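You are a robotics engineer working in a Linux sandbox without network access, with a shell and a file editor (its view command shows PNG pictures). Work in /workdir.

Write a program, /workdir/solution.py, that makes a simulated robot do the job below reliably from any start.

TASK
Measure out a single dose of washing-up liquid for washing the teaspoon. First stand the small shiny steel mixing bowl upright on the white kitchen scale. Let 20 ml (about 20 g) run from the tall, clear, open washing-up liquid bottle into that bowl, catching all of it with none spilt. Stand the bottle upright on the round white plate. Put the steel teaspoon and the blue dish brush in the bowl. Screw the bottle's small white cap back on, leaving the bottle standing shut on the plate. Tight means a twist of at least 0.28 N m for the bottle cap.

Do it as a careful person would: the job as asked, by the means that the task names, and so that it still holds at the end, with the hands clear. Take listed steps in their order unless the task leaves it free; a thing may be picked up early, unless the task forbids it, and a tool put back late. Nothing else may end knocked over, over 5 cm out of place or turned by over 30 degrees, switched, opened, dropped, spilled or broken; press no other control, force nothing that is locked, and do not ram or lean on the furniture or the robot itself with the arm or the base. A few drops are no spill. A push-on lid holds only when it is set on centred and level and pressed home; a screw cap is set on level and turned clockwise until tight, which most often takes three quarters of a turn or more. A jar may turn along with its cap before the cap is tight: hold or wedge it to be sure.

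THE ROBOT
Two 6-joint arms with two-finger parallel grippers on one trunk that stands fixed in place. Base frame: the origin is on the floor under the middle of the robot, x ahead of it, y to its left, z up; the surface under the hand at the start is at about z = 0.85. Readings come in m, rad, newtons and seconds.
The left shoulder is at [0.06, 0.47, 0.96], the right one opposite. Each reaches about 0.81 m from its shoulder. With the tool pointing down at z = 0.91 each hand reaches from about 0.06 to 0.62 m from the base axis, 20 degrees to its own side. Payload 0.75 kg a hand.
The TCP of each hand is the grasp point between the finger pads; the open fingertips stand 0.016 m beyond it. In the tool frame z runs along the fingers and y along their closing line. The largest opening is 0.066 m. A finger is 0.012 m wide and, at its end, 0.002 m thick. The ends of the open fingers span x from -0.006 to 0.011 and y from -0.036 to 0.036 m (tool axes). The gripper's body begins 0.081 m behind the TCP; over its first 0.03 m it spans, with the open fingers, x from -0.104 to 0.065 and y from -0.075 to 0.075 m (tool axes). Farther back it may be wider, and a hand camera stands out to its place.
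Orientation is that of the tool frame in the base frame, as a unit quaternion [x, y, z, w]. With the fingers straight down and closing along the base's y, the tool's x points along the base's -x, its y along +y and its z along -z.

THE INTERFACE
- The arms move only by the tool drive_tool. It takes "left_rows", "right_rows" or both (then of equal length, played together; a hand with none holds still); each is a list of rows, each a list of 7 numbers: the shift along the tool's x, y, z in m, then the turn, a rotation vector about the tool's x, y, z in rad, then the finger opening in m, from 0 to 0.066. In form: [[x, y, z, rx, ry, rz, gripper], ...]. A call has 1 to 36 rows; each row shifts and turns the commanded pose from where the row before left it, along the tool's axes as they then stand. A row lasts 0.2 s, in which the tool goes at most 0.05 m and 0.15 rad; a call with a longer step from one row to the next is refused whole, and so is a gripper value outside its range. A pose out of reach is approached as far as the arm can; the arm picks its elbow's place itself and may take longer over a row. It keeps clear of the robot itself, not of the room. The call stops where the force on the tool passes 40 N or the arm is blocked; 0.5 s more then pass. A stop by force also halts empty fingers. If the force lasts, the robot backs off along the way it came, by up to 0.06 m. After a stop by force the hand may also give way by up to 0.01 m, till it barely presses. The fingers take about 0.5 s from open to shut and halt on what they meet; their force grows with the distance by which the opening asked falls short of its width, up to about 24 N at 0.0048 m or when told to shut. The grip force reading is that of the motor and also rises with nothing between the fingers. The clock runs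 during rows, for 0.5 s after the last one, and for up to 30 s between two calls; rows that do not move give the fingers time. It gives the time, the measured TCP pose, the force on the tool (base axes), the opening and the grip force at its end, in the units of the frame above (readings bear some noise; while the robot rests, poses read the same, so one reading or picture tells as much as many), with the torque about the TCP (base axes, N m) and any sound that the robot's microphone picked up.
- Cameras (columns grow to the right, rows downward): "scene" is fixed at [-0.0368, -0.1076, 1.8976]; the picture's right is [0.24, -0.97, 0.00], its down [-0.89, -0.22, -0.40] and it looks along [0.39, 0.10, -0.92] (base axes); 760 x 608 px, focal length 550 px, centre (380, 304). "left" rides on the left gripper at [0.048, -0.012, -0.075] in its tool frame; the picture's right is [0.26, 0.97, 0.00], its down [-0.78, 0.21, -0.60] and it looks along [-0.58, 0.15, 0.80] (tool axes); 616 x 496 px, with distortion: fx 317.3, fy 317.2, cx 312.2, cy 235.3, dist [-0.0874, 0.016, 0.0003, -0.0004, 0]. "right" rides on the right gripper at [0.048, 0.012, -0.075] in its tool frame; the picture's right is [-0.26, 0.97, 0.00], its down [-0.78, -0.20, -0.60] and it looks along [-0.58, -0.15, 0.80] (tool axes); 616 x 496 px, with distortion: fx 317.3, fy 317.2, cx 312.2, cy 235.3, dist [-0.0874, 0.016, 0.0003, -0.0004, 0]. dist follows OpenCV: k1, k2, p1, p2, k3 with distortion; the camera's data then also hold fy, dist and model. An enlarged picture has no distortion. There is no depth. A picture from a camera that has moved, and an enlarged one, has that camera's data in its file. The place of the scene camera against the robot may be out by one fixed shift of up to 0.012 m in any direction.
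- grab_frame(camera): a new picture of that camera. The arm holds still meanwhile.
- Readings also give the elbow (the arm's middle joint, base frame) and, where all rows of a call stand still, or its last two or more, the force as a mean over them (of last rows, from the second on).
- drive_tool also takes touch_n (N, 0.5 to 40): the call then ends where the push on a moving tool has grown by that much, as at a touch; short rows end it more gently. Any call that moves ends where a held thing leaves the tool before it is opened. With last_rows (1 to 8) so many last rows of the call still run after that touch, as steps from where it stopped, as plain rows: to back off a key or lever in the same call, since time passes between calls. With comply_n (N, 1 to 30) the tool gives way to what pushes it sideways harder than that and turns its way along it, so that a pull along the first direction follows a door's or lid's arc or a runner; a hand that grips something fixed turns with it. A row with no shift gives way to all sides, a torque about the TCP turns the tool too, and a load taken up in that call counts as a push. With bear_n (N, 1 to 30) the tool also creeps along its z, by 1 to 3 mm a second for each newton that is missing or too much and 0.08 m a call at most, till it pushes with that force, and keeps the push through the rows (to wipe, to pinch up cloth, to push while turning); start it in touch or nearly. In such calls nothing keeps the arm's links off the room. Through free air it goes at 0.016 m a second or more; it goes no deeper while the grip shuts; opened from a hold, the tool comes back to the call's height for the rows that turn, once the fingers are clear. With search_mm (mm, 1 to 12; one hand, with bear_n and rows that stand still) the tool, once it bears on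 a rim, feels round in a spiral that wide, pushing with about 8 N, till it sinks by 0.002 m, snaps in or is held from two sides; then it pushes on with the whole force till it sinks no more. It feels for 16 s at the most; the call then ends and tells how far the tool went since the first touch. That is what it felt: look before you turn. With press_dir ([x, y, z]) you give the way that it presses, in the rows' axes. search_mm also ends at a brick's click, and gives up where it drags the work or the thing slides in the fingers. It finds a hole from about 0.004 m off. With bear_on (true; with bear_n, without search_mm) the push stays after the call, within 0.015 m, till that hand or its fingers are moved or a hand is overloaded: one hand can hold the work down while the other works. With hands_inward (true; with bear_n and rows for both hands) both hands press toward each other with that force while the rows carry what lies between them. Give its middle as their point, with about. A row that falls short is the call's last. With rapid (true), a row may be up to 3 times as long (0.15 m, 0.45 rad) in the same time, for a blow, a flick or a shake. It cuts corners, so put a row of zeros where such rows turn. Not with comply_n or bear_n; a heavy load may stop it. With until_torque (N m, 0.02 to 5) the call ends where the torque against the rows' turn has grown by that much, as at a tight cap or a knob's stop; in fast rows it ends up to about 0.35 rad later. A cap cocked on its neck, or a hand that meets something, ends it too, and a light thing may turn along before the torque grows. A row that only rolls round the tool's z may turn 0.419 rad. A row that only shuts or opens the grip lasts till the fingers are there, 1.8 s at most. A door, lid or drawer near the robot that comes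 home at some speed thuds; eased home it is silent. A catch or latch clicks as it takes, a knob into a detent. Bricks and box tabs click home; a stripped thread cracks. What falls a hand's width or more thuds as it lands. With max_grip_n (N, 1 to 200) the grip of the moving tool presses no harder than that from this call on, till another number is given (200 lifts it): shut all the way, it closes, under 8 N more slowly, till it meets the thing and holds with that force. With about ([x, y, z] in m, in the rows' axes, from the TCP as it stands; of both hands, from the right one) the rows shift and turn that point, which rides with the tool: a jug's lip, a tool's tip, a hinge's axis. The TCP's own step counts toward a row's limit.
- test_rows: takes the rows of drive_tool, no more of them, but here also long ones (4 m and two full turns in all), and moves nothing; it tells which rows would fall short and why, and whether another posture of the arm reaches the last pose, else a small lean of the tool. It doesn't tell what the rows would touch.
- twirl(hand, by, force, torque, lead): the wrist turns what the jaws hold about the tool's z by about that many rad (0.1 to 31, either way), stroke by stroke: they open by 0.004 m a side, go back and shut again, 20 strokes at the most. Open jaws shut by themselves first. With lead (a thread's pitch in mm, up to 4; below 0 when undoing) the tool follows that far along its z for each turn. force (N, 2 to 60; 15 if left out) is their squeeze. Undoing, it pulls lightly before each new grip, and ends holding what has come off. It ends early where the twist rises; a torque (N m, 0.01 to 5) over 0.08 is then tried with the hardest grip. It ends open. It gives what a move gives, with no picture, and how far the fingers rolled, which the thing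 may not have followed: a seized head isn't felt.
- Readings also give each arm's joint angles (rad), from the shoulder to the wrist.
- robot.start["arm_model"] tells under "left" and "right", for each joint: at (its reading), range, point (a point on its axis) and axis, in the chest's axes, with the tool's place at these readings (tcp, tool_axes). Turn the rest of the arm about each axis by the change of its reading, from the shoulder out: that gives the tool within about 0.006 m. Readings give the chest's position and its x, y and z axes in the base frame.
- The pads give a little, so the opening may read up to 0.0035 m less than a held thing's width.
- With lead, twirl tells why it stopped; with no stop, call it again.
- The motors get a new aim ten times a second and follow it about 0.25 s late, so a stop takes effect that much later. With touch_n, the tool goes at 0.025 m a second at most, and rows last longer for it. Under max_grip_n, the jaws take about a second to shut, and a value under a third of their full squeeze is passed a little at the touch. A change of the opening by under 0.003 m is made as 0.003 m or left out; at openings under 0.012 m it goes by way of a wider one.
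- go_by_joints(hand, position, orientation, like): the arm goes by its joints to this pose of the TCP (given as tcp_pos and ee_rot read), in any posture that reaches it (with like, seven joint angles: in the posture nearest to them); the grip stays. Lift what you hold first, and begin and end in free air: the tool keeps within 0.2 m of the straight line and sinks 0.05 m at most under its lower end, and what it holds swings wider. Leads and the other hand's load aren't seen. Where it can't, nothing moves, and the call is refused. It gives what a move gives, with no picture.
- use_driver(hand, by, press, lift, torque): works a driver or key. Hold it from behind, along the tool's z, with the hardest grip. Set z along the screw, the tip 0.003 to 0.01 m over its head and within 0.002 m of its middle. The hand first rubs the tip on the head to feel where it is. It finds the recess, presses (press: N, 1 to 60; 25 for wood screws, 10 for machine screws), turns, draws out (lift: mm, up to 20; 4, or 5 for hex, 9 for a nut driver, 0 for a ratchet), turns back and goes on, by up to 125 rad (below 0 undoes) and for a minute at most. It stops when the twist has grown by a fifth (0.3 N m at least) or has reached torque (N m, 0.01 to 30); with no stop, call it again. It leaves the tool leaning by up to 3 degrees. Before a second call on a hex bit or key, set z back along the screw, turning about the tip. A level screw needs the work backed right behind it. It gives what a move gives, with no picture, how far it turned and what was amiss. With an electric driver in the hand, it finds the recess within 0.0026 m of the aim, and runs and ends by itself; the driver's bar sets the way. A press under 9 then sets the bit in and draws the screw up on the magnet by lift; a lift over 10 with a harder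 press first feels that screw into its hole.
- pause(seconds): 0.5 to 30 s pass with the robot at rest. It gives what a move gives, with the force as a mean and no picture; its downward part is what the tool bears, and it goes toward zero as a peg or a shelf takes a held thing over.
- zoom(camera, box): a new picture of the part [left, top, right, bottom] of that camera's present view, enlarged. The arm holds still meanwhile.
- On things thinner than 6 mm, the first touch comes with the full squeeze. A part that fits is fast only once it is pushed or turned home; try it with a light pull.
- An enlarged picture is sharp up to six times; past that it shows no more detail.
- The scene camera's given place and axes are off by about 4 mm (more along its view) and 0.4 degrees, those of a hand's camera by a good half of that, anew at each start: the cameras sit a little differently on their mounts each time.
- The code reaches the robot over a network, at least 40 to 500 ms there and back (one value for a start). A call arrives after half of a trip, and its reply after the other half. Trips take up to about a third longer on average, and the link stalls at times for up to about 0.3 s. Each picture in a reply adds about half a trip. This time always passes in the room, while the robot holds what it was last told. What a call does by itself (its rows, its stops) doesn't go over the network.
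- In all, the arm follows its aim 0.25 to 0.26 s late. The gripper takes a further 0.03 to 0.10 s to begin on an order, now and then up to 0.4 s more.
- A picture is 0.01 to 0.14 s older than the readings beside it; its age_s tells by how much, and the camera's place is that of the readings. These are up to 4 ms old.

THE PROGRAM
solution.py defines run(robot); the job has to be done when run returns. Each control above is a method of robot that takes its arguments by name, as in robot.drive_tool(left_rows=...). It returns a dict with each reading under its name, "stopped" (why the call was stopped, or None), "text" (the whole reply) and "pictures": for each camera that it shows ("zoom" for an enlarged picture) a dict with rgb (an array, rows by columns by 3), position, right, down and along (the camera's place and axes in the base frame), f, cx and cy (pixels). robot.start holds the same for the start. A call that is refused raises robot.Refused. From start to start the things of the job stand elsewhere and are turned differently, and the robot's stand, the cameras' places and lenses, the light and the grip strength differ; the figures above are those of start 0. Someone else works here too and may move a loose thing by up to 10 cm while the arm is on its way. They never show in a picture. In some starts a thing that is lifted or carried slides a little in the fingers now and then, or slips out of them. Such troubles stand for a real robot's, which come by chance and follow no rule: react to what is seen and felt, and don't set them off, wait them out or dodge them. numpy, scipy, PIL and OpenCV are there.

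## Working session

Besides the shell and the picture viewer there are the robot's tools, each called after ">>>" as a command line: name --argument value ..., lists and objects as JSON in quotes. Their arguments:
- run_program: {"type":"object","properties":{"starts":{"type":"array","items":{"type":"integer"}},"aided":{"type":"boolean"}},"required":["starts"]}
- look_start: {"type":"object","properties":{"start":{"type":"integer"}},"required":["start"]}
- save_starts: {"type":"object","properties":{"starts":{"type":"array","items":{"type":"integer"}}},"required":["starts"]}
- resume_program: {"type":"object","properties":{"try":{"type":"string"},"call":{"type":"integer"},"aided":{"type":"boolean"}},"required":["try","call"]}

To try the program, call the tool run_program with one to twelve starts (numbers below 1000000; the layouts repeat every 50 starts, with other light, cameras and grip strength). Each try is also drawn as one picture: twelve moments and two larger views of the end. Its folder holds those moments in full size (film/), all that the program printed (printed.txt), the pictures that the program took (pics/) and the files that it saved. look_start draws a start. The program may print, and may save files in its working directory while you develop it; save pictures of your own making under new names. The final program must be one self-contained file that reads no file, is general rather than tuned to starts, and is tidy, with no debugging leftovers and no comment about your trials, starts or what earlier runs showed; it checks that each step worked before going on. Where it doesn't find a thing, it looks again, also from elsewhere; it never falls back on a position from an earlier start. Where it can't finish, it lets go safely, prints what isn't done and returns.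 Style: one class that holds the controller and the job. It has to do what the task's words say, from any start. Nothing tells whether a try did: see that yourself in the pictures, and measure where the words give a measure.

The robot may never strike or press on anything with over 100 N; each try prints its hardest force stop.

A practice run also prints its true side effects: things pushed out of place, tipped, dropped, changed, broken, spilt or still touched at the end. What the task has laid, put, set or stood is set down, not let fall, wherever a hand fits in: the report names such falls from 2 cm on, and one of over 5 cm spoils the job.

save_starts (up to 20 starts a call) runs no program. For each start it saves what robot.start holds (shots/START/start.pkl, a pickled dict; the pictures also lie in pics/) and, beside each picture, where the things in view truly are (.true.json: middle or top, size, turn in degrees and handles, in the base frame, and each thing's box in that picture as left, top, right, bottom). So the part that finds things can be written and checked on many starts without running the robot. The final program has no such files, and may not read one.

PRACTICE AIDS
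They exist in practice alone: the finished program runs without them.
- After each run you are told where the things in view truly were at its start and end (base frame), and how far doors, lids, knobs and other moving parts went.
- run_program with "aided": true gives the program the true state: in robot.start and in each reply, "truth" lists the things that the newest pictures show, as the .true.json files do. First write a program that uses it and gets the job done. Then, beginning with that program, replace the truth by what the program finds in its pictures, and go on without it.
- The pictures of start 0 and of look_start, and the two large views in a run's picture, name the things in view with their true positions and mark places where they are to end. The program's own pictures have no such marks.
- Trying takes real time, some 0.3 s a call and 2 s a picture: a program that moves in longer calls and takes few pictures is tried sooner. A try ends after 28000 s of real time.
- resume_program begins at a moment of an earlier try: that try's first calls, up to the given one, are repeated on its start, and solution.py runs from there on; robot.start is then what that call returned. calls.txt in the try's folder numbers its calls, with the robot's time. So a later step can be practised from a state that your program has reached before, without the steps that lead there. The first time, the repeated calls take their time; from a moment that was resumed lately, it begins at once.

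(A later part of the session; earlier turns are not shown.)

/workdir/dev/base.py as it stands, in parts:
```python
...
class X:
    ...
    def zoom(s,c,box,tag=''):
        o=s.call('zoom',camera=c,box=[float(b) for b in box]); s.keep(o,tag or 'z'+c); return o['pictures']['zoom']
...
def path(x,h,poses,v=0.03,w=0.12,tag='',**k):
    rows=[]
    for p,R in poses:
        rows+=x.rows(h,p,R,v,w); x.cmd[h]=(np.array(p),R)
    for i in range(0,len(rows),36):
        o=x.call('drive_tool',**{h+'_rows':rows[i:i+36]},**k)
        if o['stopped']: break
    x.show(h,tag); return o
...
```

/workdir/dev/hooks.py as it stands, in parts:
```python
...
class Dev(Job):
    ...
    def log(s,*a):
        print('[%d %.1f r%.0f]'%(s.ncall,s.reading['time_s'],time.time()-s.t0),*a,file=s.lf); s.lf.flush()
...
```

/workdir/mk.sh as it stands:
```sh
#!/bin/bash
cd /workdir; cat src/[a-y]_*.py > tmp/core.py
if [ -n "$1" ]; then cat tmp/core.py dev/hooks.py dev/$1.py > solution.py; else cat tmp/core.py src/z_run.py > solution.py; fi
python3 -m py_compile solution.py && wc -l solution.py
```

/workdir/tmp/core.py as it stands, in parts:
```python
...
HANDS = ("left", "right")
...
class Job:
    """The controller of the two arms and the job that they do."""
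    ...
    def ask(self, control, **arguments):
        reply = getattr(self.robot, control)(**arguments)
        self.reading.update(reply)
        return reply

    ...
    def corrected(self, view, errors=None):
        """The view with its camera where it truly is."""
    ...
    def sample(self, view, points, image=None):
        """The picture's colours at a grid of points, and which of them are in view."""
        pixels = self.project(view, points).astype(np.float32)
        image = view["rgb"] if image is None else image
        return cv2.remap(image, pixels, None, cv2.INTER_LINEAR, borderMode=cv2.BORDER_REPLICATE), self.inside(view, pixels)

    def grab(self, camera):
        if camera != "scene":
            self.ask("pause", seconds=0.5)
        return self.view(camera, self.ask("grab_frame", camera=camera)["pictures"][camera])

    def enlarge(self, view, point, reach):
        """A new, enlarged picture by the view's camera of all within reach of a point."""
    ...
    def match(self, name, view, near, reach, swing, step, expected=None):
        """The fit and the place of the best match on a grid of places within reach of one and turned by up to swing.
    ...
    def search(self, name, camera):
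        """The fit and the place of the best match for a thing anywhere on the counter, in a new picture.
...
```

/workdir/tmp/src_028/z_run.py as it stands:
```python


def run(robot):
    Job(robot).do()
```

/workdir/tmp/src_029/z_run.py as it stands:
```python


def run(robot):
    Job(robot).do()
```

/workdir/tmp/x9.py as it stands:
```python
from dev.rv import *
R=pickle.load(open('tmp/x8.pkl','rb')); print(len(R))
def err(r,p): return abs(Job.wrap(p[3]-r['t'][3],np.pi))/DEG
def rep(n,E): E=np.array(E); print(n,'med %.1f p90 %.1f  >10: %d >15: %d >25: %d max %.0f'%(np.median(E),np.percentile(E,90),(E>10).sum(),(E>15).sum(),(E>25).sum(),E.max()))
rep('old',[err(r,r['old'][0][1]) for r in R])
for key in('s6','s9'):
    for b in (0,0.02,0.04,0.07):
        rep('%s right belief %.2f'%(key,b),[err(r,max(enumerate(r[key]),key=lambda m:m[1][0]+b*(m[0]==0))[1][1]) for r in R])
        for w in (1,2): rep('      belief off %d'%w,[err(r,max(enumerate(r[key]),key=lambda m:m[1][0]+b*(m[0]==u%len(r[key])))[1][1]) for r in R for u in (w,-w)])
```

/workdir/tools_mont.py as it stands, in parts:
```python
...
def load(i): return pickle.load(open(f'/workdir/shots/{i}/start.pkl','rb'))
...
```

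View /workdir/tmp/m.png

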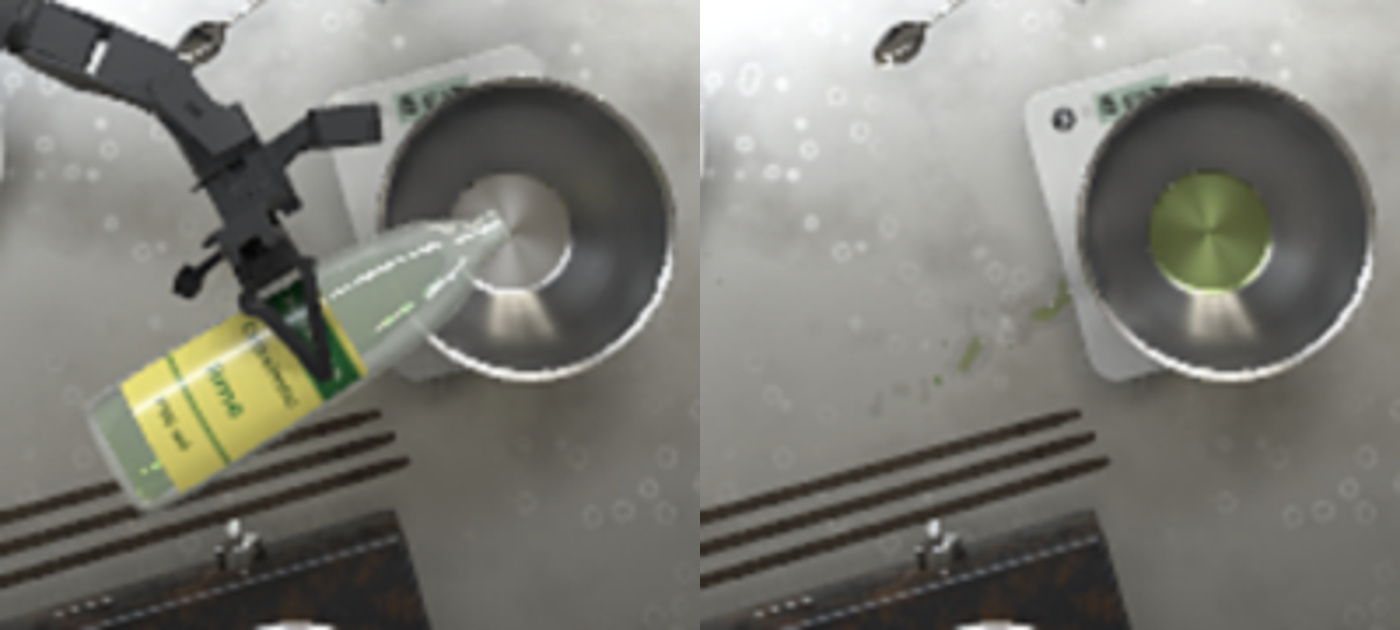

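```bash
cd /workdir && cat > tmp/dips.py <<'EOF'
import re,sys,glob
for d in sorted(glob.glob('runs/02[4569]_start*')):
    L=open(d+'/log.txt').read().split('\n')
    out=[];level=None;w0=None;lastr=None;gaps=[]
    ind=False
    for l in L:
        if 'STEP dose' in l: ind=True; out=[]; level=None
        if 'SAVED dose' in l: ind=False
        if not ind: continue
        m=re.match(r'\[(\d+) ([\d.]+) r(\d+)\]',l)
        if not m: continue
        r=int(m[3])
        if 'WEIGH' in l:
            w=int(l.split()[4]); q=float(l.split()[6])
            if level is None: level=q; w0=w
            elif 'dt' in dir(): out.append((level-q,dt,w-w0,gap))
        if 'drive' in l and ' r p' in l:
            dt=r-lastr; gap=float(l.split()[-2])
        lastr=r
    first=next(i for i,o in enumerate(out) if o[2]>0)
    print(d[5:], 'gap %.1f>%.1f'%(out[0][3]*1e3,out[-1][3]*1e3),' '.join('%.0f:%d'%(o[0],o[1]) for o in out[max(1,first-7):first]),'| %.0f:%d +%d'%out[first][:3])
EOF
./py tmp/dips.py
```

```text
024_start14 gap 40.5>40.5 79:5 80:5 82:31 83:46 85:46 87:47 88:53 | 89:58 +2
024_start21 gap 40.3>40.3 79:2 81:3 83:8 84:15 86:23 88:23 89:26 | 90:48 +3
024_start22 gap 40.5>40.4 75:5 76:5 78:23 80:43 82:47 83:40 84:37 | 86:46 +1
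024_start23 gap 40.5>40.5 80:4 80:5 84:27 84:54 86:49 88:41 89:39 | 90:59 +3
024_start24 gap 40.5>40.5 79:4 80:4 81:5 83:28 84:41 86:41 88:46 | 90:49 +1
024_start26 gap 40.3>40.0 78:5 80:3 81:21 83:34 83:44 86:37 87:30 | 89:42 +1
024_start27 gap 40.5>40.5 76:3 78:2 80:22 81:32 82:41 83:41 85:39 | 86:48 +1
024_start29 gap 40.7>40.3 79:3 80:29 81:47 83:45 84:41 85:45 87:48 | 89:56 +4
024_start30 gap 40.1>39.9 83:4 84:17 86:32 86:28 88:35 90:40 91:38 | 93:49 +4
024_start31 gap 38.0>38.0 80:3 80:2 82:10 83:16 86:14 87:15 88:28 | 89:45 +2
024_start33 gap 40.5>40.5 77:3 79:3 81:9 82:13 83:14 85:22 86:32 | 87:42 +1
024_start6 gap 40.5>40.3 79:4 81:4 82:29 83:50 85:45 86:42 89:42 | 89:51 +4
025_start35 gap 40.5>40.3 77:5 78:28 79:42 81:43 83:51 84:60 85:47 | 86:58 +3
025_start37 gap 38.1>38.1 79:5 82:23 83:44 85:42 86:44 87:39 89:36 | 90:55 +4
025_start38 gap 40.3>40.3 80:6 81:4 84:25 84:42 85:38 88:38 89:35 | 90:51 +2
025_start39 gap 40.3>40.3 77:3 78:3 80:16 81:29 83:35 85:33 86:35 | 87:51 +3
025_start53 gap 38.7>37.5 79:5 80:31 81:38 83:48 85:26 86:35 88:55 | 89:60 +4
025_start56 gap 40.3>40.3 80:6 81:4 82:33 84:48 85:51 87:45 89:55 | 90:76 +7
025_start67 gap 40.1>40.1 79:5 81:5 82:25 84:43 85:46 86:41 88:38 | 90:55 +1
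025_start68 gap 40.6>40.6 81:5 82:15 83:26 85:29 86:34 88:37 89:40 | 91:58 +5
025_start73 gap 39.6>39.2 78:4 80:22 81:38 82:36 83:41 85:42 87:34 | 88:52 +3
025_start81 gap 39.9>39.9 79:4 80:4 82:27 83:44 85:18 87:29 87:42 | 89:55 +2
025_start87 gap 40.4>40.4 79:4 80:5 82:25 83:44 85:43 86:38 88:39 | 89:55 +3
025_start88 gap 40.2>38.9 79:4 80:4 81:25 83:46 85:41 86:44 87:47 | 88:57 +2
026_start100 gap 40.3>40.3 79:3 80:4 82:16 83:31 84:33 85:32 87:29 | 89:36 +1
026_start101 gap 40.5>40.5 78:3 80:11 81:21 82:33 84:42 86:34 87:29 | 88:44 +6
026_start102 gap 40.3>40.3 81:4 82:18 83:35 85:32 86:31 88:32 89:35 | 90:56 +5
026_start104 gap 40.5>40.5 77:3 78:3 80:20 82:29 83:32 84:29 86:25 | 87:34 +3
026_start105 gap 40.7>40.3 78:3 80:3 81:22 82:35 82:32 84:29 86:27 | 87:37 +2
026_start107 gap 39.1>39.1 80:3 83:4 84:25 85:37 86:34 88:29 90:34 | 91:60 +6
026_start108 gap 40.4>40.4 78:4 80:3 81:12 83:24 85:27 86:29 87:29 | 89:40 +5
026_start109 gap 40.5>40.5 80:3 81:18 82:34 84:33 85:31 87:34 88:33 | 89:42 +7
026_start110 gap 38.4>38.1 80:3 81:3 83:19 85:32 86:30 86:30 88:27 | 90:43 +3
026_start111 gap 40.3>40.3 79:4 80:3 82:22 84:31 85:38 86:33 88:40 | 90:58 +3
026_start112 gap 40.3>40.3 79:4 80:4 82:13 84:25 86:30 87:29 88:32 | 89:41 +3
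026_start113 gap 40.4>40.4 79:3 80:16 81:35 83:24 84:32 86:29 88:32 | 89:54 +5
029_start115 gap 40.6>38.2 79:2 80:2 82:8 84:11 85:11 87:11 88:17 | 90:21 +1
029_start116 gap 40.5>40.5 80:3 80:2 83:11 84:20 85:19 86:21 89:23 | 90:35 +4
029_start118 gap 38.0>38.0 77:3 79:2 81:16 81:27 83:36 85:33 86:35 | 87:40 +2
029_start119 gap 40.3>40.3 79:3 81:14 83:27 83:27 86:23 87:19 88:21 | 90:29 +5
029_start120 gap 40.6>40.3 79:3 81:2 81:11 83:18 84:17 86:23 87:22 | 88:34 +3
029_start125 gap 40.3>40.3 80:2 82:3 84:16 84:31 86:30 87:27 90:31 | 90:32 +6
029_start128 gap 38.8>37.8 80:3 81:3 83:19 85:30 85:28 86:27 88:26 | 91:30 +3
029_start132 gap 40.1>40.1 80:2 80:2 82:11 83:19 85:20 86:22 88:20 | 89:32 +3
029_start134 gap 40.5>40.5 80:3 82:3 83:15 84:32 86:12 88:6 89:16 | 90:35 +4
029_start136 gap 40.5>40.2 79:2 80:3 82:14 83:24 85:23 87:22 87:20 | 89:28 +1
029_start138 gap 40.0>38.8 80:2 82:14 84:23 85:8 87:4 88:19 89:25 | 91:34 +3
029_start151 gap 40.3>40.3 78:2 79:2 80:6 82:11 84:13 85:16 87:16 | 88:19 +1
```

```bash
cd /workdir && cat > tmp/green.py <<'EOF'
import glob,sys,numpy as np,cv2
from PIL import Image
for pat in sys.argv[1:]:
  for d in sorted(glob.glob('runs/'+pat)):
    fs=sorted(glob.glob(d+'/film/*'))
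    a,b=(np.asarray(Image.open(f).convert('RGB')).astype(float) for f in (fs[0],fs[-1]))
    def g(x): return (x[...,1]-x[...,2])/(x.sum(-1)/3+10)
    m=((g(b)-g(a))>0.09)&(np.abs(g(a))<0.12)&(b[...,1]>=b[...,0]-2)&(np.abs(a-b).max(-1)<70)
    n,l,st,c=cv2.connectedComponentsWithStats(m.astype(np.uint8))
    print(d[5:],[(int(c[k][0]),int(c[k][1]),int(st[k,4])) for k in range(1,n) if st[k,4]>=2][:12])
EOF
./py tmp/green.py '029_*' '026_*' | cut -c1-200
```

```text
029_start115 [(454, 0, 2), (245, 212, 43), (249, 204, 3), (253, 206, 3)]
029_start116 [(333, 72, 2), (331, 90, 2), (399, 157, 29), (406, 162, 13), (394, 162, 2), (396, 166, 4), (423, 178, 4), (420, 184, 2), (336, 306, 2), (253, 351, 2), (263, 367, 281), (251, 364, 45)]
029_start118 [(208, 14, 91), (230, 3, 14), (246, 0, 5), (217, 3, 4), (250, 6, 29), (196, 7, 15), (220, 5, 3), (227, 10, 17), (342, 5, 2), (246, 9, 2), (218, 12, 5), (229, 16, 28)]
029_start119 [(82, 216, 2), (107, 256, 2), (408, 307, 5), (398, 313, 8)]
029_start120 [(375, 11, 2), (455, 25, 3), (433, 194, 4), (431, 197, 2), (369, 236, 120), (372, 229, 3), (379, 257, 3), (105, 311, 2), (71, 312, 3), (108, 312, 2), (77, 334, 2), (70, 339, 2)]
029_start125 [(135, 7, 61), (143, 0, 21), (153, 0, 8), (169, 3, 51), (180, 1, 5), (197, 2, 15), (126, 3, 2), (187, 2, 2), (141, 5, 3), (148, 15, 94), (157, 6, 9), (179, 12, 78)]
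029_start128 [(414, 13, 6), (484, 51, 2), (506, 56, 2), (496, 65, 2), (429, 69, 2), (527, 88, 3), (70, 107, 2), (523, 108, 2), (485, 110, 2), (462, 117, 2), (467, 119, 3), (472, 119, 4)]
029_start132 [(388, 262, 3), (371, 269, 2), (380, 268, 2)]
029_start134 [(154, 128, 9), (159, 132, 9), (164, 131, 4), (163, 137, 4), (337, 164, 2), (279, 284, 213), (250, 293, 8), (262, 309, 6)]
029_start136 [(542, 13, 2), (99, 18, 2), (469, 70, 4), (99, 72, 2), (78, 79, 2), (84, 114, 2), (170, 141, 2), (104, 148, 2), (131, 148, 2), (345, 274, 140), (333, 298, 6), (354, 302, 5)]
029_start138 [(93, 141, 197), (111, 140, 2), (105, 146, 11), (77, 149, 44), (310, 158, 2), (306, 163, 4), (299, 167, 5), (307, 172, 10), (297, 174, 2), (300, 178, 2), (303, 178, 2), (434, 199, 2)]
029_start151 [(397, 177, 2), (95, 241, 2), (394, 269, 26), (405, 263, 2), (405, 268, 7), (399, 298, 7)]
026_start100 [(431, 6, 2), (491, 44, 2), (522, 84, 2), (444, 171, 3), (400, 175, 2), (390, 177, 3), (385, 291, 158), (377, 292, 21), (382, 310, 4), (365, 315, 3)]
026_start101 [(285, 137, 3), (464, 144, 83), (275, 138, 2), (289, 138, 2), (288, 151, 2), (290, 154, 3), (280, 160, 3), (566, 170, 3), (552, 177, 2), (558, 176, 5), (566, 179, 10), (567, 183, 6)]
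026_start102 [(402, 12, 3), (453, 17, 2), (421, 25, 2), (430, 39, 3), (401, 103, 2), (409, 106, 3), (382, 119, 4), (384, 220, 6), (380, 229, 40), (406, 234, 4), (390, 247, 3), (246, 265, 4)]
026_start104 [(95, 137, 3), (291, 141, 4), (100, 143, 3), (93, 144, 2), (447, 147, 8), (99, 147, 3), (70, 149, 2), (93, 150, 2), (72, 254, 3), (85, 256, 3), (84, 259, 2), (567, 274, 2)]
026_start105 [(414, 20, 2), (285, 23, 3), (290, 29, 2), (290, 32, 7), (390, 39, 4), (399, 43, 2), (396, 46, 2), (398, 47, 2), (387, 50, 3), (382, 52, 2), (393, 53, 6), (311, 57, 2)]
026_start107 [(154, 0, 2), (188, 0, 2), (198, 0, 2), (204, 1, 8), (218, 0, 5), (155, 3, 2), (191, 6, 9), (196, 3, 2), (199, 4, 3), (102, 5, 2), (201, 8, 13), (113, 7, 2)]
026_start108 [(393, 145, 5), (395, 149, 2)]
026_start109 [(440, 118, 6), (437, 124, 8), (428, 137, 11), (250, 184, 111)]
026_start110 [(77, 0, 10), (74, 3, 3), (77, 4, 3), (90, 8, 14), (78, 8, 4), (82, 10, 14), (70, 11, 2), (103, 12, 5), (124, 12, 13), (77, 14, 7), (84, 12, 2), (87, 13, 2)]
026_start111 [(364, 126, 12), (340, 131, 3), (333, 138, 28), (340, 146, 51), (327, 148, 12), (418, 303, 17), (431, 307, 46), (423, 307, 2), (441, 312, 2)]
026_start112 [(335, 0, 3), (341, 0, 4), (363, 0, 3), (368, 4, 17), (372, 2, 13), (261, 3, 4), (259, 8, 6), (376, 7, 9), (384, 7, 4), (267, 9, 2), (361, 9, 3), (364, 9, 2)]
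026_start113 [(299, 112, 8), (305, 113, 2), (312, 119, 2), (283, 128, 3), (289, 129, 17), (286, 139, 64), (462, 197, 5), (475, 344, 2), (482, 346, 2), (516, 357, 6), (519, 362, 2), (517, 375, 2)]
```

```bash
cd /workdir && cat > tmp/green2.py <<'EOF'
import glob,sys,re,pickle,numpy as np,cv2
sys.path.insert(0,'tmp')
exec(open('tmp/core.py').read())
J=Job.__new__(Job)
tiles=[]
for pat in sys.argv[1:]:
  for d in sorted(glob.glob('runs/'+pat)):
    t=open(d+'/log.txt').read().split('SAVED dose')[1]
    f=re.search(r'LOCATE bowl scene.*?(v\d+_scene.pkl)',t)[1]
    D=pickle.load(open(d+'/'+f,'rb')); J.errors=D['errors']; b=D['found']['bowl']
    r,c=np.mgrid[0:200,0:160]*0.001
    P=np.stack([b[0]+0.15-r,b[1]-0.05-c,0*r+0.85],-1)
    im=J.sample(J.corrected(D['view']),P)[0].copy()
    cv2.putText(im,d[6:].replace('start',''),(2,12),0,0.45,(255,0,0),1)
    tiles.append(im)
while len(tiles)%8: tiles.append(0*tiles[0])
from PIL import Image
Image.fromarray(np.vstack([np.hstack(tiles[i:i+8]) for i in range(0,len(tiles),8)])).save('tmp/m.png')
EOF
./py tmp/green2.py '029_*' '026_*' '025_*' '024_*'
```

```text
(no output)
```

View /workdir/tmp/m.png

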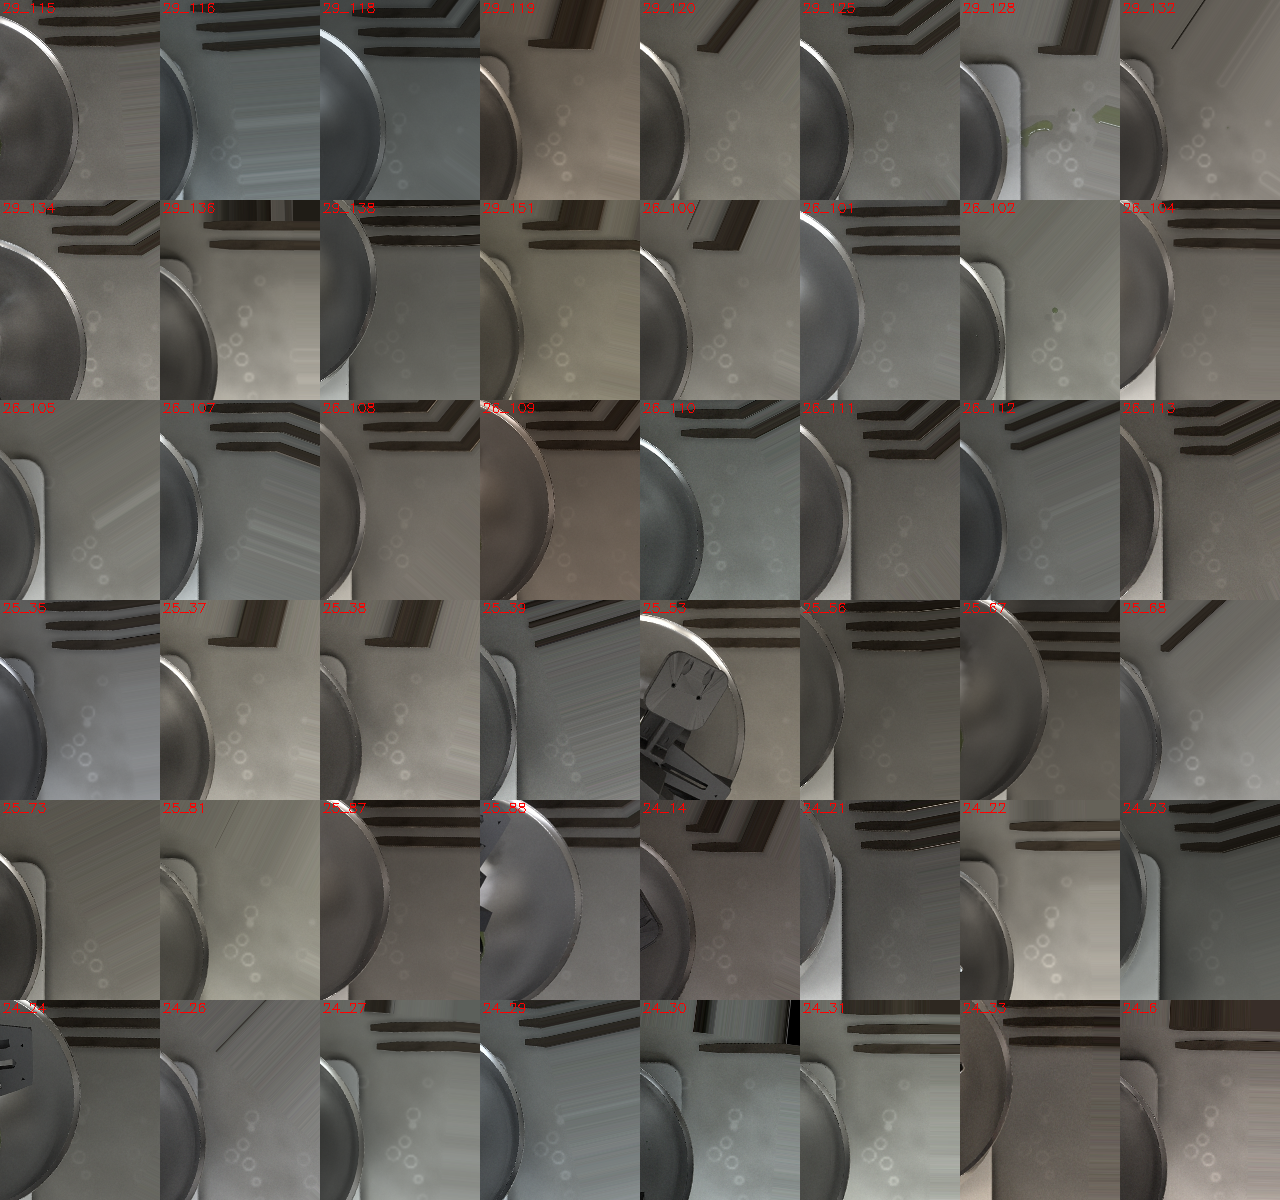

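```bash
cd /workdir && sed -n '160,166p;209,222p' runs/029_start128/calls.txt | cut -c1-420; cat dev/x9.py; grep -n -A12 "WEIGH 173" runs/026_start102/log.txt | tail -28 | cut -c1-200
```

```text
160 315.5 s zoom
161 318.2 s drive_tool
162 318.6 s zoom
163 321.3 s drive_tool
164 321.7 s zoom
165 324.4 s drive_tool
166 324.8 s zoom
209 397.2 s pause
210 397.6 s zoom
211 400.2 s drive_tool
212 400.6 s zoom
213 403.7 s pause
214 404.1 s zoom
215 407.2 s pause
216 407.6 s zoom
217 409.6 s drive_tool
218 412.1 s pause
219 415.8 s drive_tool
220 416.2 s zoom
221 419.3 s pause
222 419.6 s zoom
def run(robot):
    s=Dev(robot,'026_start101/state_stand_bottle'); s.nstep=1; s.skip=0; s.in_step['left']=False
    print(s.attempt(s.put_spoon_in))
    print('g',s.weight,' '.join(s.notes)[:400])
149-[160 304.9 r510]   drive 8 r p [0.6147 0.0189 1.0583] err [-0.6  0.1  1.4] [ 0.1 -0.1  0. ] q [ 0.88  0.89  0.83 -1.79  0.64  0.4 ] F [5.2, 6.0, -3.6] T [0.0, -0.03, 0.05] gap 0.0403 26
150:[161 304.9 r511] WEIGH 173 q6 23.00
151-[162 307.9 r515]   drive 8 r p [0.6149 0.0186 1.0588] err [-0.4 -0.3  1.5] [ 0.2  0.2 -0.1] q [ 0.88  0.89  0.83 -1.78  0.64  0.37] F [-8.8, -11.0, -5.0] T [0.0, -0.06, 0.24] gap 0.0403 26
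152:[163 307.9 r516] WEIGH 173 q6 21.00
153-[164 311.0 r534]   drive 8 r p [0.6148 0.0187 1.0599] err [-0.6  0.2  1.5] [-0.1 -0.2  0. ] q [ 0.88  0.89  0.82 -1.78  0.64  0.35] F [7.3, 6.3, -3.6] T [-0.01, 0.05, 0.28] gap 0.0403 26
154:[165 311.0 r542] WEIGH 173 q6 19.97
155-[166 314.1 r577]   drive 8 r p [0.6146 0.0183 1.0592] err [-0.7 -0.4 -0.2] [-0.   0.2 -0.1] q [ 0.88  0.89  0.83 -1.78  0.64  0.32] F [-5.1, -6.3, -4.1] T [-0.01, -0.02, 0.12] gap 0.0403 26
156:[167 314.1 r584] WEIGH 173 q6 18.59
157-[168 317.2 r616]   drive 8 r p [0.6146 0.0183 1.0605] err [-0.7 -0.   2.7] [-0.1 -0.3 -0. ] q [ 0.88  0.89  0.82 -1.78  0.64  0.29] F [-2.3, -3.7, -3.8] T [0.04, -0.01, 0.05] gap 0.0403 26
158:[169 317.2 r621] WEIGH 173 q6 16.87
159-[170 320.4 r652]   drive 8 r p [0.6149 0.0182 1.0616] err [-0.4 -0.1  1. ] [-0.1  0.  -0. ] q [ 0.88  0.89  0.82 -1.78  0.64  0.27] F [-2.0, -2.2, -2.7] T [-0.02, -0.04, 0.05] gap 0.0403 26
160:[171 320.4 r656] WEIGH 173 q6 15.61
161-[172 323.5 r688]   drive 8 r p [0.6144 0.0182 1.0623] err [-0.9 -0.   1.9] [-0.3 -0.2  0. ] q [ 0.88  0.89  0.82 -1.78  0.64  0.25] F [0.3, -0.7, -2.6] T [0.0, 0.11, 0.18] gap 0.0403 26
162:[173 323.5 r695] WEIGH 173 q6 14.07
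163-[174 326.6 r730]   drive 8 r p [0.6143 0.0181 1.0624] err [-1.  -0.2  0.9] [-0.3 -0.1 -0. ] q [ 0.88  0.89  0.82 -1.78  0.64  0.22] F [0.4, -0.8, -2.8] T [0.07, 0.06, 0.1] gap 0.0403 26
164:[175 326.6 r737] WEIGH 173 q6 12.46
165-[176 329.7 r793]   drive 8 r p [0.6143 0.0183 1.0641] err [-0.8  0.2  1.4] [-0.6 -0.5 -0.1] q [ 0.88  0.89  0.82 -1.79  0.64  0.2 ] F [-1.6, -4.4, -2.8] T [-0.13, 0.02, 0.31] gap 0.0403 26
166-[181 336.7 r832] WEIGH 178 q6 11.37
167-[182 339.8 r871]   drive 8 r p [0.6143 0.0181 1.0645] err [-1.   0.2  0.2] [-0.3 -0.  -0. ] q [ 0.88  0.89  0.82 -1.78  0.64  0.21] F [1.1, 1.2, -2.9] T [-0.09, -0.09, 0.06] gap 0.0403 26
168-[187 346.8 r907] WEIGH 183 q6 12.18
169-[188 349.9 r939]   drive 8 r p [0.6145 0.018  1.0649] err [-0.8  0.2  0.1] [-0.6  0.  -0. ] q [ 0.88  0.89  0.82 -1.78  0.64  0.21] F [-0.4, -0.2, -1.8] T [-0.09, -0.11, -0.02] gap 0.0403 26
170-[193 356.8 r984] WEIGH 186 q6 12.00
171-[194 359.9 r1017]   drive 8 r p [0.6144 0.0187 1.0677] err [-0.9  1.   2.4] [-0.6 -0.6  0.3] q [ 0.88  0.89  0.82 -1.79  0.64  0.22] F [8.6, 11.7, -0.4] T [0.08, -0.01, -0.28] gap 0.0403 26
172-[197 363.4 r1044] WEIGH 188 q6 12.41
173-[198 366.5 r1079]   drive 8 r p [0.6147 0.0181 1.0667] err [-0.1 -0.7 -0.1] [0.1 0.  0. ] q [ 0.88  0.89  0.82 -1.79  0.64  0.22] F [7.5, 8.1, -1.1] T [0.05, 0.08, 0.07] gap 0.0403 26
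174-[203 373.5 r1109] WEIGH 190 q6 12.41
175-[204 376.7 r1157]   drive 8 r p [0.6144 0.0179 1.0658] err [-0.4 -0.4 -0.2] [0.1 0.1 0. ] q [ 0.88  0.89  0.82 -1.79  0.64  0.22] F [4.1, 4.0, -1.4] T [0.04, 0.11, 0.21] gap 0.0403 26
176-[207 380.2 r1188] WEIGH 191 q6 12.69
```

```bash
cd /workdir && cat > dev/x10.py <<'EOF'
def run(robot):
    from PIL import Image
    s=Dev(robot,'029_start128/state_prepare'); s.nstep=1; s.skip=0
    s.ask('pause',seconds=0.5)
    def shot(tag):
        v=s.enlarge(s.cameras['scene'],np.array([0.63,0.02,0.93]),0.2); Image.fromarray(v['rgb']).save('my_%s_scene.png'%tag)
    shot('a')
    for h in HANDS:
        Image.fromarray(s.grab(h)['rgb']).save('my_a_%s.png'%h)
EOF
./mk.sh x10
```

```text
1788 solution.py
```

>>> resume_program --try "029_start128" --call 216 --aided true

```text
start 128: the program ran to its end; ended at 415 s after 6 calls; force stops 0; side effects: dish soap tipped; spilled 18 ml or g; dish soap is still touched; something was spilt; picture: runs/030_start128/film.png
truly, at the start (base frame, m): steel mixing bowl middle [0.51, 0.38, 0.9], turned -90.0 degrees; kitchen scale pan top [0.568, 0.17, 0.868], turned -90.0 degrees; washing-up liquid bottle middle [0.559, 0.023, 0.997], turned 129.0 degrees; side plate middle [0.389, -0.246, 0.86], turned -153.0 degrees; teaspoon middle [0.358, 0.054, 0.857], turned -68.0 degrees; dish brush middle [0.334, 0.266, 0.87], turned 107.0 degrees; wire brush middle [0.595, 0.519, 0.87], turned -86.0 degrees; faceted glass middle [0.62, -0.51, 0.895], turned -90.0 degrees
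truly, at the end (base frame, m): steel mixing bowl middle [0.574, 0.196, 0.918], turned -84.0 degrees; washing-up liquid bottle middle [0.606, 0.029, 1.06], turned 15.0 degrees; side plate middle [0.389, -0.246, 0.86], turned -153.0 degrees; teaspoon middle [0.358, 0.054, 0.857], turned -68.0 degrees; dish brush middle [0.334, 0.266, 0.87], turned 107.0 degrees; left hot plate heat dial middle [0.733, -0.055, 0.893], turned to 210.0 degrees (shut 210.0, open 0.0); kitchen scale middle [0.55, 0.17, 0.859], turned -90.0 degrees; kitchen scale tare button middle [0.464, 0.115, 0.869], slid to -0.0 (shut 0.0, open 0.002); darkened flat skewer middle [0.672, -0.189, 0.851], turned -90.0 degrees; darkened flat skewer middle [0.693, -0.183, 0.851], turned -90.0 degrees; darkened flat skewer middle [0.714, -0.177, 0.851], turned -90.0 degrees; hot plate middle [0.875, -0.17, 0.892], turned -90.0 degrees; wire brush middle [0.595, 0.519, 0.87], turned -84.0 degrees; right hot plate heat dial middle [0.733, -0.285, 0.893], turned to 210.0 degrees (shut 210.0, open 0.0); timer dial middle [0.95, 0.14, 0.898], turned to 0.0 degrees (shut 0.0, open 355.0); kitchen timer middle [0.95, 0.14, 0.867], turned -82.0 degrees
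truly, parts that move: kitchen scale tare button slides from 0 (shut) to 2 (open) mm: -0 at the start, -0 to -0 on the way, -0 at the end; left hot plate heat dial turns from 210 (shut) to 0 (open) degrees: 210 at the start, 210 to 210 on the way, 210 at the end; right hot plate heat dial turns from 210 (shut) to 0 (open) degrees: 210 at the start, 210 to 210 on the way, 210 at the end; kettle switch turns from 0 (shut) to 14 (open) degrees: 0 at the start, 0 to 0 on the way, 0 at the end; timer dial turns from 0 (shut) to 355 (open) degrees: 0 at the start, 0 to 0 on the way, 0 at the end
```

```bash
cd /workdir; cat > tmp/v1.py <<'EOF'
from PIL import Image
d='runs/030_start128/'
m=Image.new('RGB',(1400,1110))
m.paste(Image.open(d+'my_a_scene.png'),(0,0)); m.paste(Image.open(d+'my_a_right.png'),(770,0)); m.paste(Image.open(d+'my_a_left.png'),(770,500))
import glob
m.paste(Image.open(sorted(glob.glob(d+'film/*'))[-1]).convert('RGB').crop((240,220,440,400)).resize((555,500),Image.BICUBIC),(0,610))
m.save('tmp/m.png')
EOF
./py tmp/v1.py
```

```text
(no output)
```

View /workdir/tmp/m.png

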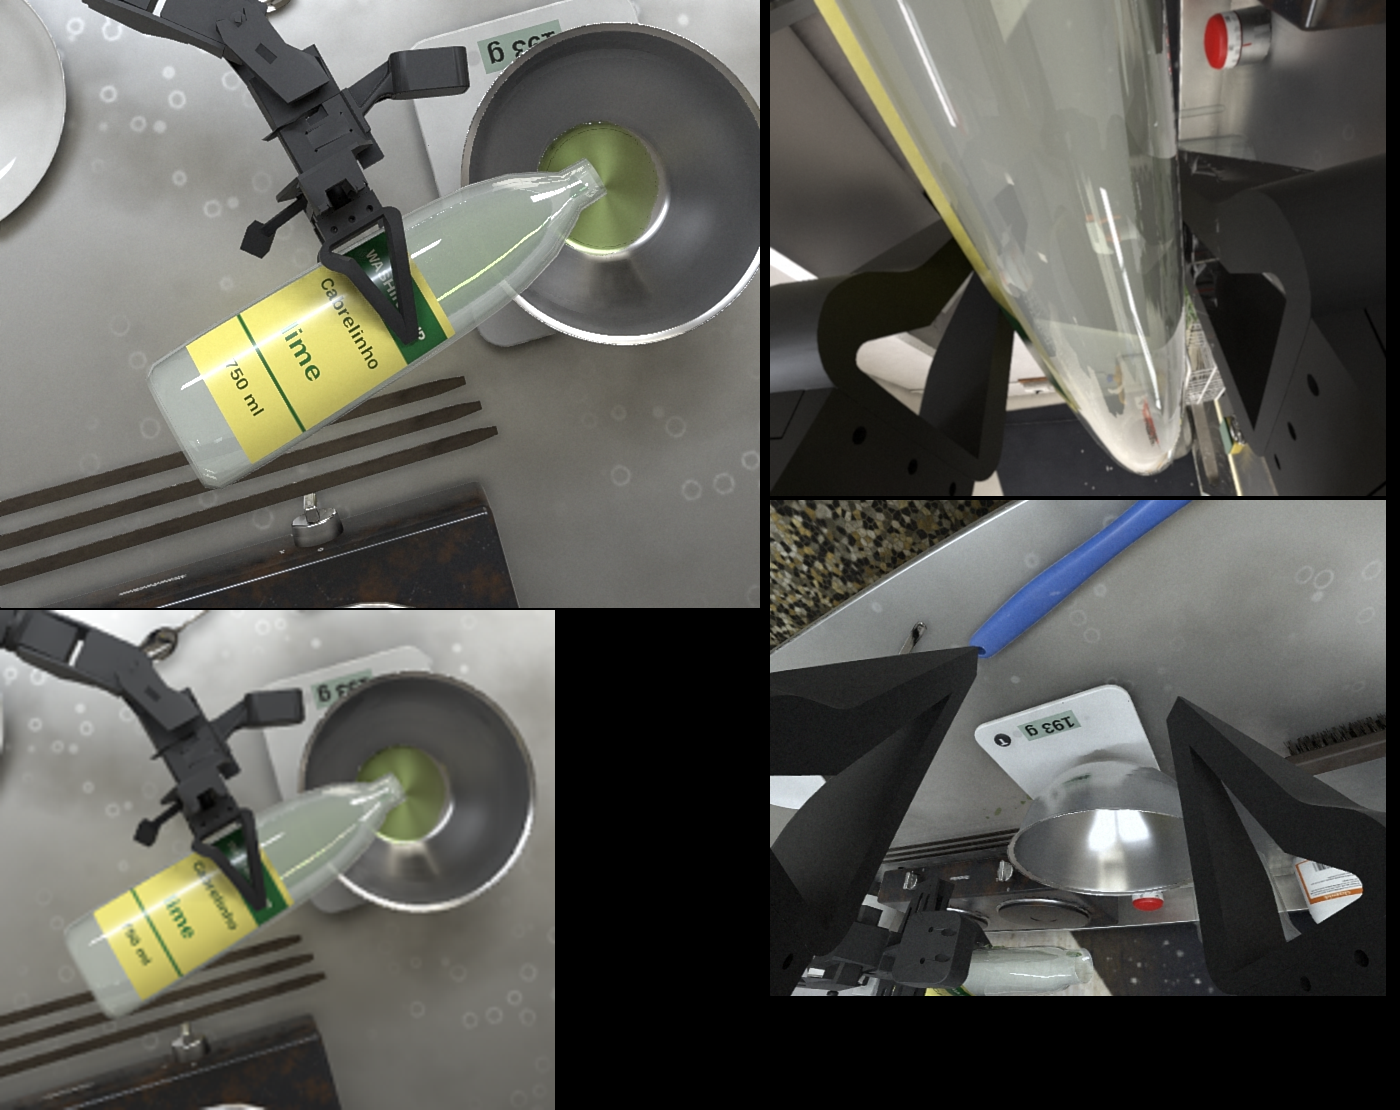

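```bash
cd /workdir && cat > dev/x10.py <<'EOF'
def run(robot):
    from PIL import Image
    def shot(tag):
        o=robot.zoom(camera='left',box=[100,200,460,490]); Image.fromarray(o['pictures']['zoom']['rgb']).save('my_%s.png'%tag)
        print(tag,o['time_s'],np.degrees(o['right_joint angles'][6]).round(1),end='; ')
    shot('0')
    for k,(down,up) in enumerate(((9.5,7),(5.5,7),(7.3,7),(7.3,7))):
        d,u=np.radians([down+0.5,up+0.5])
        robot.drive_tool(right_rows=[[0,0,0,0,0,-d/2,0]]*2+[[0]*7]*2+[[0,0,0,0,0,u,0]]+[[0]*7]*3)
        shot('%da'%(k+1)); robot.pause(seconds=3); shot('%db'%(k+1))
EOF
./mk.sh x10
```

```text
1789 solution.py
```

>>> resume_program --try "029_start128" --call 180

```text
start 128: the program crashed; ended at 348 s after 1 calls; force stops 0; side effects: dish soap tipped; dish soap is still touched; picture: runs/031_start128/film.png
truly, at the start (base frame, m): steel mixing bowl middle [0.51, 0.38, 0.9], turned -90.0 degrees; kitchen scale pan top [0.568, 0.17, 0.868], turned -90.0 degrees; washing-up liquid bottle middle [0.559, 0.023, 0.997], turned 129.0 degrees; side plate middle [0.389, -0.246, 0.86], turned -153.0 degrees; teaspoon middle [0.358, 0.054, 0.857], turned -68.0 degrees; dish brush middle [0.334, 0.266, 0.87], turned 107.0 degrees; wire brush middle [0.595, 0.519, 0.87], turned -86.0 degrees; faceted glass middle [0.62, -0.51, 0.895], turned -90.0 degrees
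truly, at the end (base frame, m): steel mixing bowl middle [0.574, 0.196, 0.918], turned -84.0 degrees; washing-up liquid bottle middle [0.607, 0.029, 1.054], turned 16.0 degrees; side plate middle [0.389, -0.246, 0.86], turned -153.0 degrees; teaspoon middle [0.358, 0.054, 0.857], turned -68.0 degrees; dish brush middle [0.334, 0.266, 0.87], turned 107.0 degrees; left hot plate heat dial middle [0.733, -0.055, 0.893], turned to 210.0 degrees (shut 210.0, open 0.0); kitchen scale middle [0.55, 0.17, 0.859], turned -90.0 degrees; kitchen scale tare button middle [0.464, 0.115, 0.869], slid to -0.0 (shut 0.0, open 0.002); darkened flat skewer middle [0.672, -0.189, 0.851], turned -90.0 degrees; darkened flat skewer middle [0.693, -0.183, 0.851], turned -90.0 degrees; darkened flat skewer middle [0.714, -0.177, 0.851], turned -90.0 degrees; hot plate middle [0.875, -0.17, 0.892], turned -90.0 degrees; right hot plate heat dial middle [0.733, -0.285, 0.893], turned to 210.0 degrees (shut 210.0, open 0.0); wire brush middle [0.595, 0.519, 0.87], turned -84.0 degrees; timer dial middle [0.95, 0.14, 0.898], turned to 0.0 degrees (shut 0.0, open 355.0); kitchen timer middle [0.95, 0.14, 0.867], turned -82.0 degrees
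truly, parts that move: kitchen scale tare button slides from 0 (shut) to 2 (open) mm: -0 at the start, -0 to -0 on the way, -0 at the end; left hot plate heat dial turns from 210 (shut) to 0 (open) degrees: 210 at the start, 210 to 210 on the way, 210 at the end; right hot plate heat dial turns from 210 (shut) to 0 (open) degrees: 210 at the start, 210 to 210 on the way, 210 at the end; kettle switch turns from 0 (shut) to 14 (open) degrees: 0 at the start, 0 to 0 on the way, 0 at the end; timer dial turns from 0 (shut) to 355 (open) degrees: 0 at the start, 0 to 0 on the way, 0 at the end
Traceback (most recent call last):
  File "solution.py", line 1785, in run
    shot('0')
    ~~~~^^^^^
  File "solution.py", line 1784, in shot
    print(tag,o['time_s'],np.degrees(o['right_joint angles'][6]).round(1),end='; ')
              ~^^^^^^^^^^
KeyError: 'time_s'
```

```bash
cd /workdir && sed -i "/print(tag/d" dev/x10.py && ./mk.sh x10
```

```text
1788 solution.py
```

>>> resume_program --try "029_start128" --call 180

```text
start 128: the program ran to its end; ended at 380 s after 17 calls; force stops 0; side effects: dish soap tipped; dish soap is still touched; picture: runs/032_start128/film.png
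truly, at the start (base frame, m): steel mixing bowl middle [0.51, 0.38, 0.9], turned -90.0 degrees; kitchen scale pan top [0.568, 0.17, 0.868], turned -90.0 degrees; washing-up liquid bottle middle [0.559, 0.023, 0.997], turned 129.0 degrees; side plate middle [0.389, -0.246, 0.86], turned -153.0 degrees; teaspoon middle [0.358, 0.054, 0.857], turned -68.0 degrees; dish brush middle [0.334, 0.266, 0.87], turned 107.0 degrees; wire brush middle [0.595, 0.519, 0.87], turned -86.0 degrees; faceted glass middle [0.62, -0.51, 0.895], turned -90.0 degrees
truly, at the end (base frame, m): steel mixing bowl middle [0.574, 0.196, 0.918], turned -84.0 degrees; washing-up liquid bottle middle [0.607, 0.029, 1.058], turned 16.0 degrees; side plate middle [0.389, -0.246, 0.86], turned -153.0 degrees; teaspoon middle [0.358, 0.054, 0.857], turned -68.0 degrees; dish brush middle [0.334, 0.266, 0.87], turned 107.0 degrees; left hot plate heat dial middle [0.733, -0.055, 0.893], turned to 210.0 degrees (shut 210.0, open 0.0); kitchen scale middle [0.55, 0.17, 0.859], turned -90.0 degrees; kitchen scale tare button middle [0.464, 0.115, 0.869], slid to -0.0 (shut 0.0, open 0.002); darkened flat skewer middle [0.672, -0.189, 0.851], turned -90.0 degrees; darkened flat skewer middle [0.693, -0.183, 0.851], turned -90.0 degrees; darkened flat skewer middle [0.714, -0.177, 0.851], turned -90.0 degrees; hot plate middle [0.875, -0.17, 0.892], turned -90.0 degrees; wire brush middle [0.595, 0.519, 0.87], turned -84.0 degrees; right hot plate heat dial middle [0.733, -0.285, 0.893], turned to 210.0 degrees (shut 210.0, open 0.0); timer dial middle [0.95, 0.14, 0.898], turned to 0.0 degrees (shut 0.0, open 355.0); kitchen timer middle [0.95, 0.14, 0.867], turned -82.0 degrees
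truly, parts that move: left hot plate heat dial turns from 210 (shut) to 0 (open) degrees: 210 at the start, 210 to 210 on the way, 210 at the end; kitchen scale tare button slides from 0 (shut) to 2 (open) mm: -0 at the start, -0 to -0 on the way, -0 at the end; right hot plate heat dial turns from 210 (shut) to 0 (open) degrees: 210 at the start, 210 to 210 on the way, 210 at the end; timer dial turns from 0 (shut) to 355 (open) degrees: 0 at the start, 0 to 0 on the way, 0 at the end
```

```bash
cd /workdir; cat > tmp/v1.py <<'EOF'
from PIL import Image
import glob,sys
fs=sorted(glob.glob('runs/'+sys.argv[1]+'/my_*.png'))
m=Image.new('RGB',(1500,400*((len(fs)+2)//3)))
for i,f in enumerate(fs): m.paste(Image.open(f).resize((500,400)),(i%3*500,i//3*400))
m.save('tmp/m.png'); print(fs)
EOF
./py tmp/v1.py 032_start128
```

```text
['runs/032_start128/my_0.png', 'runs/032_start128/my_1a.png', 'runs/032_start128/my_1b.png', 'runs/032_start128/my_2a.png', 'runs/032_start128/my_2b.png', 'runs/032_start128/my_3a.png', 'runs/032_start128/my_3b.png', 'runs/032_start128/my_4a.png', 'runs/032_start128/my_4b.png']
```

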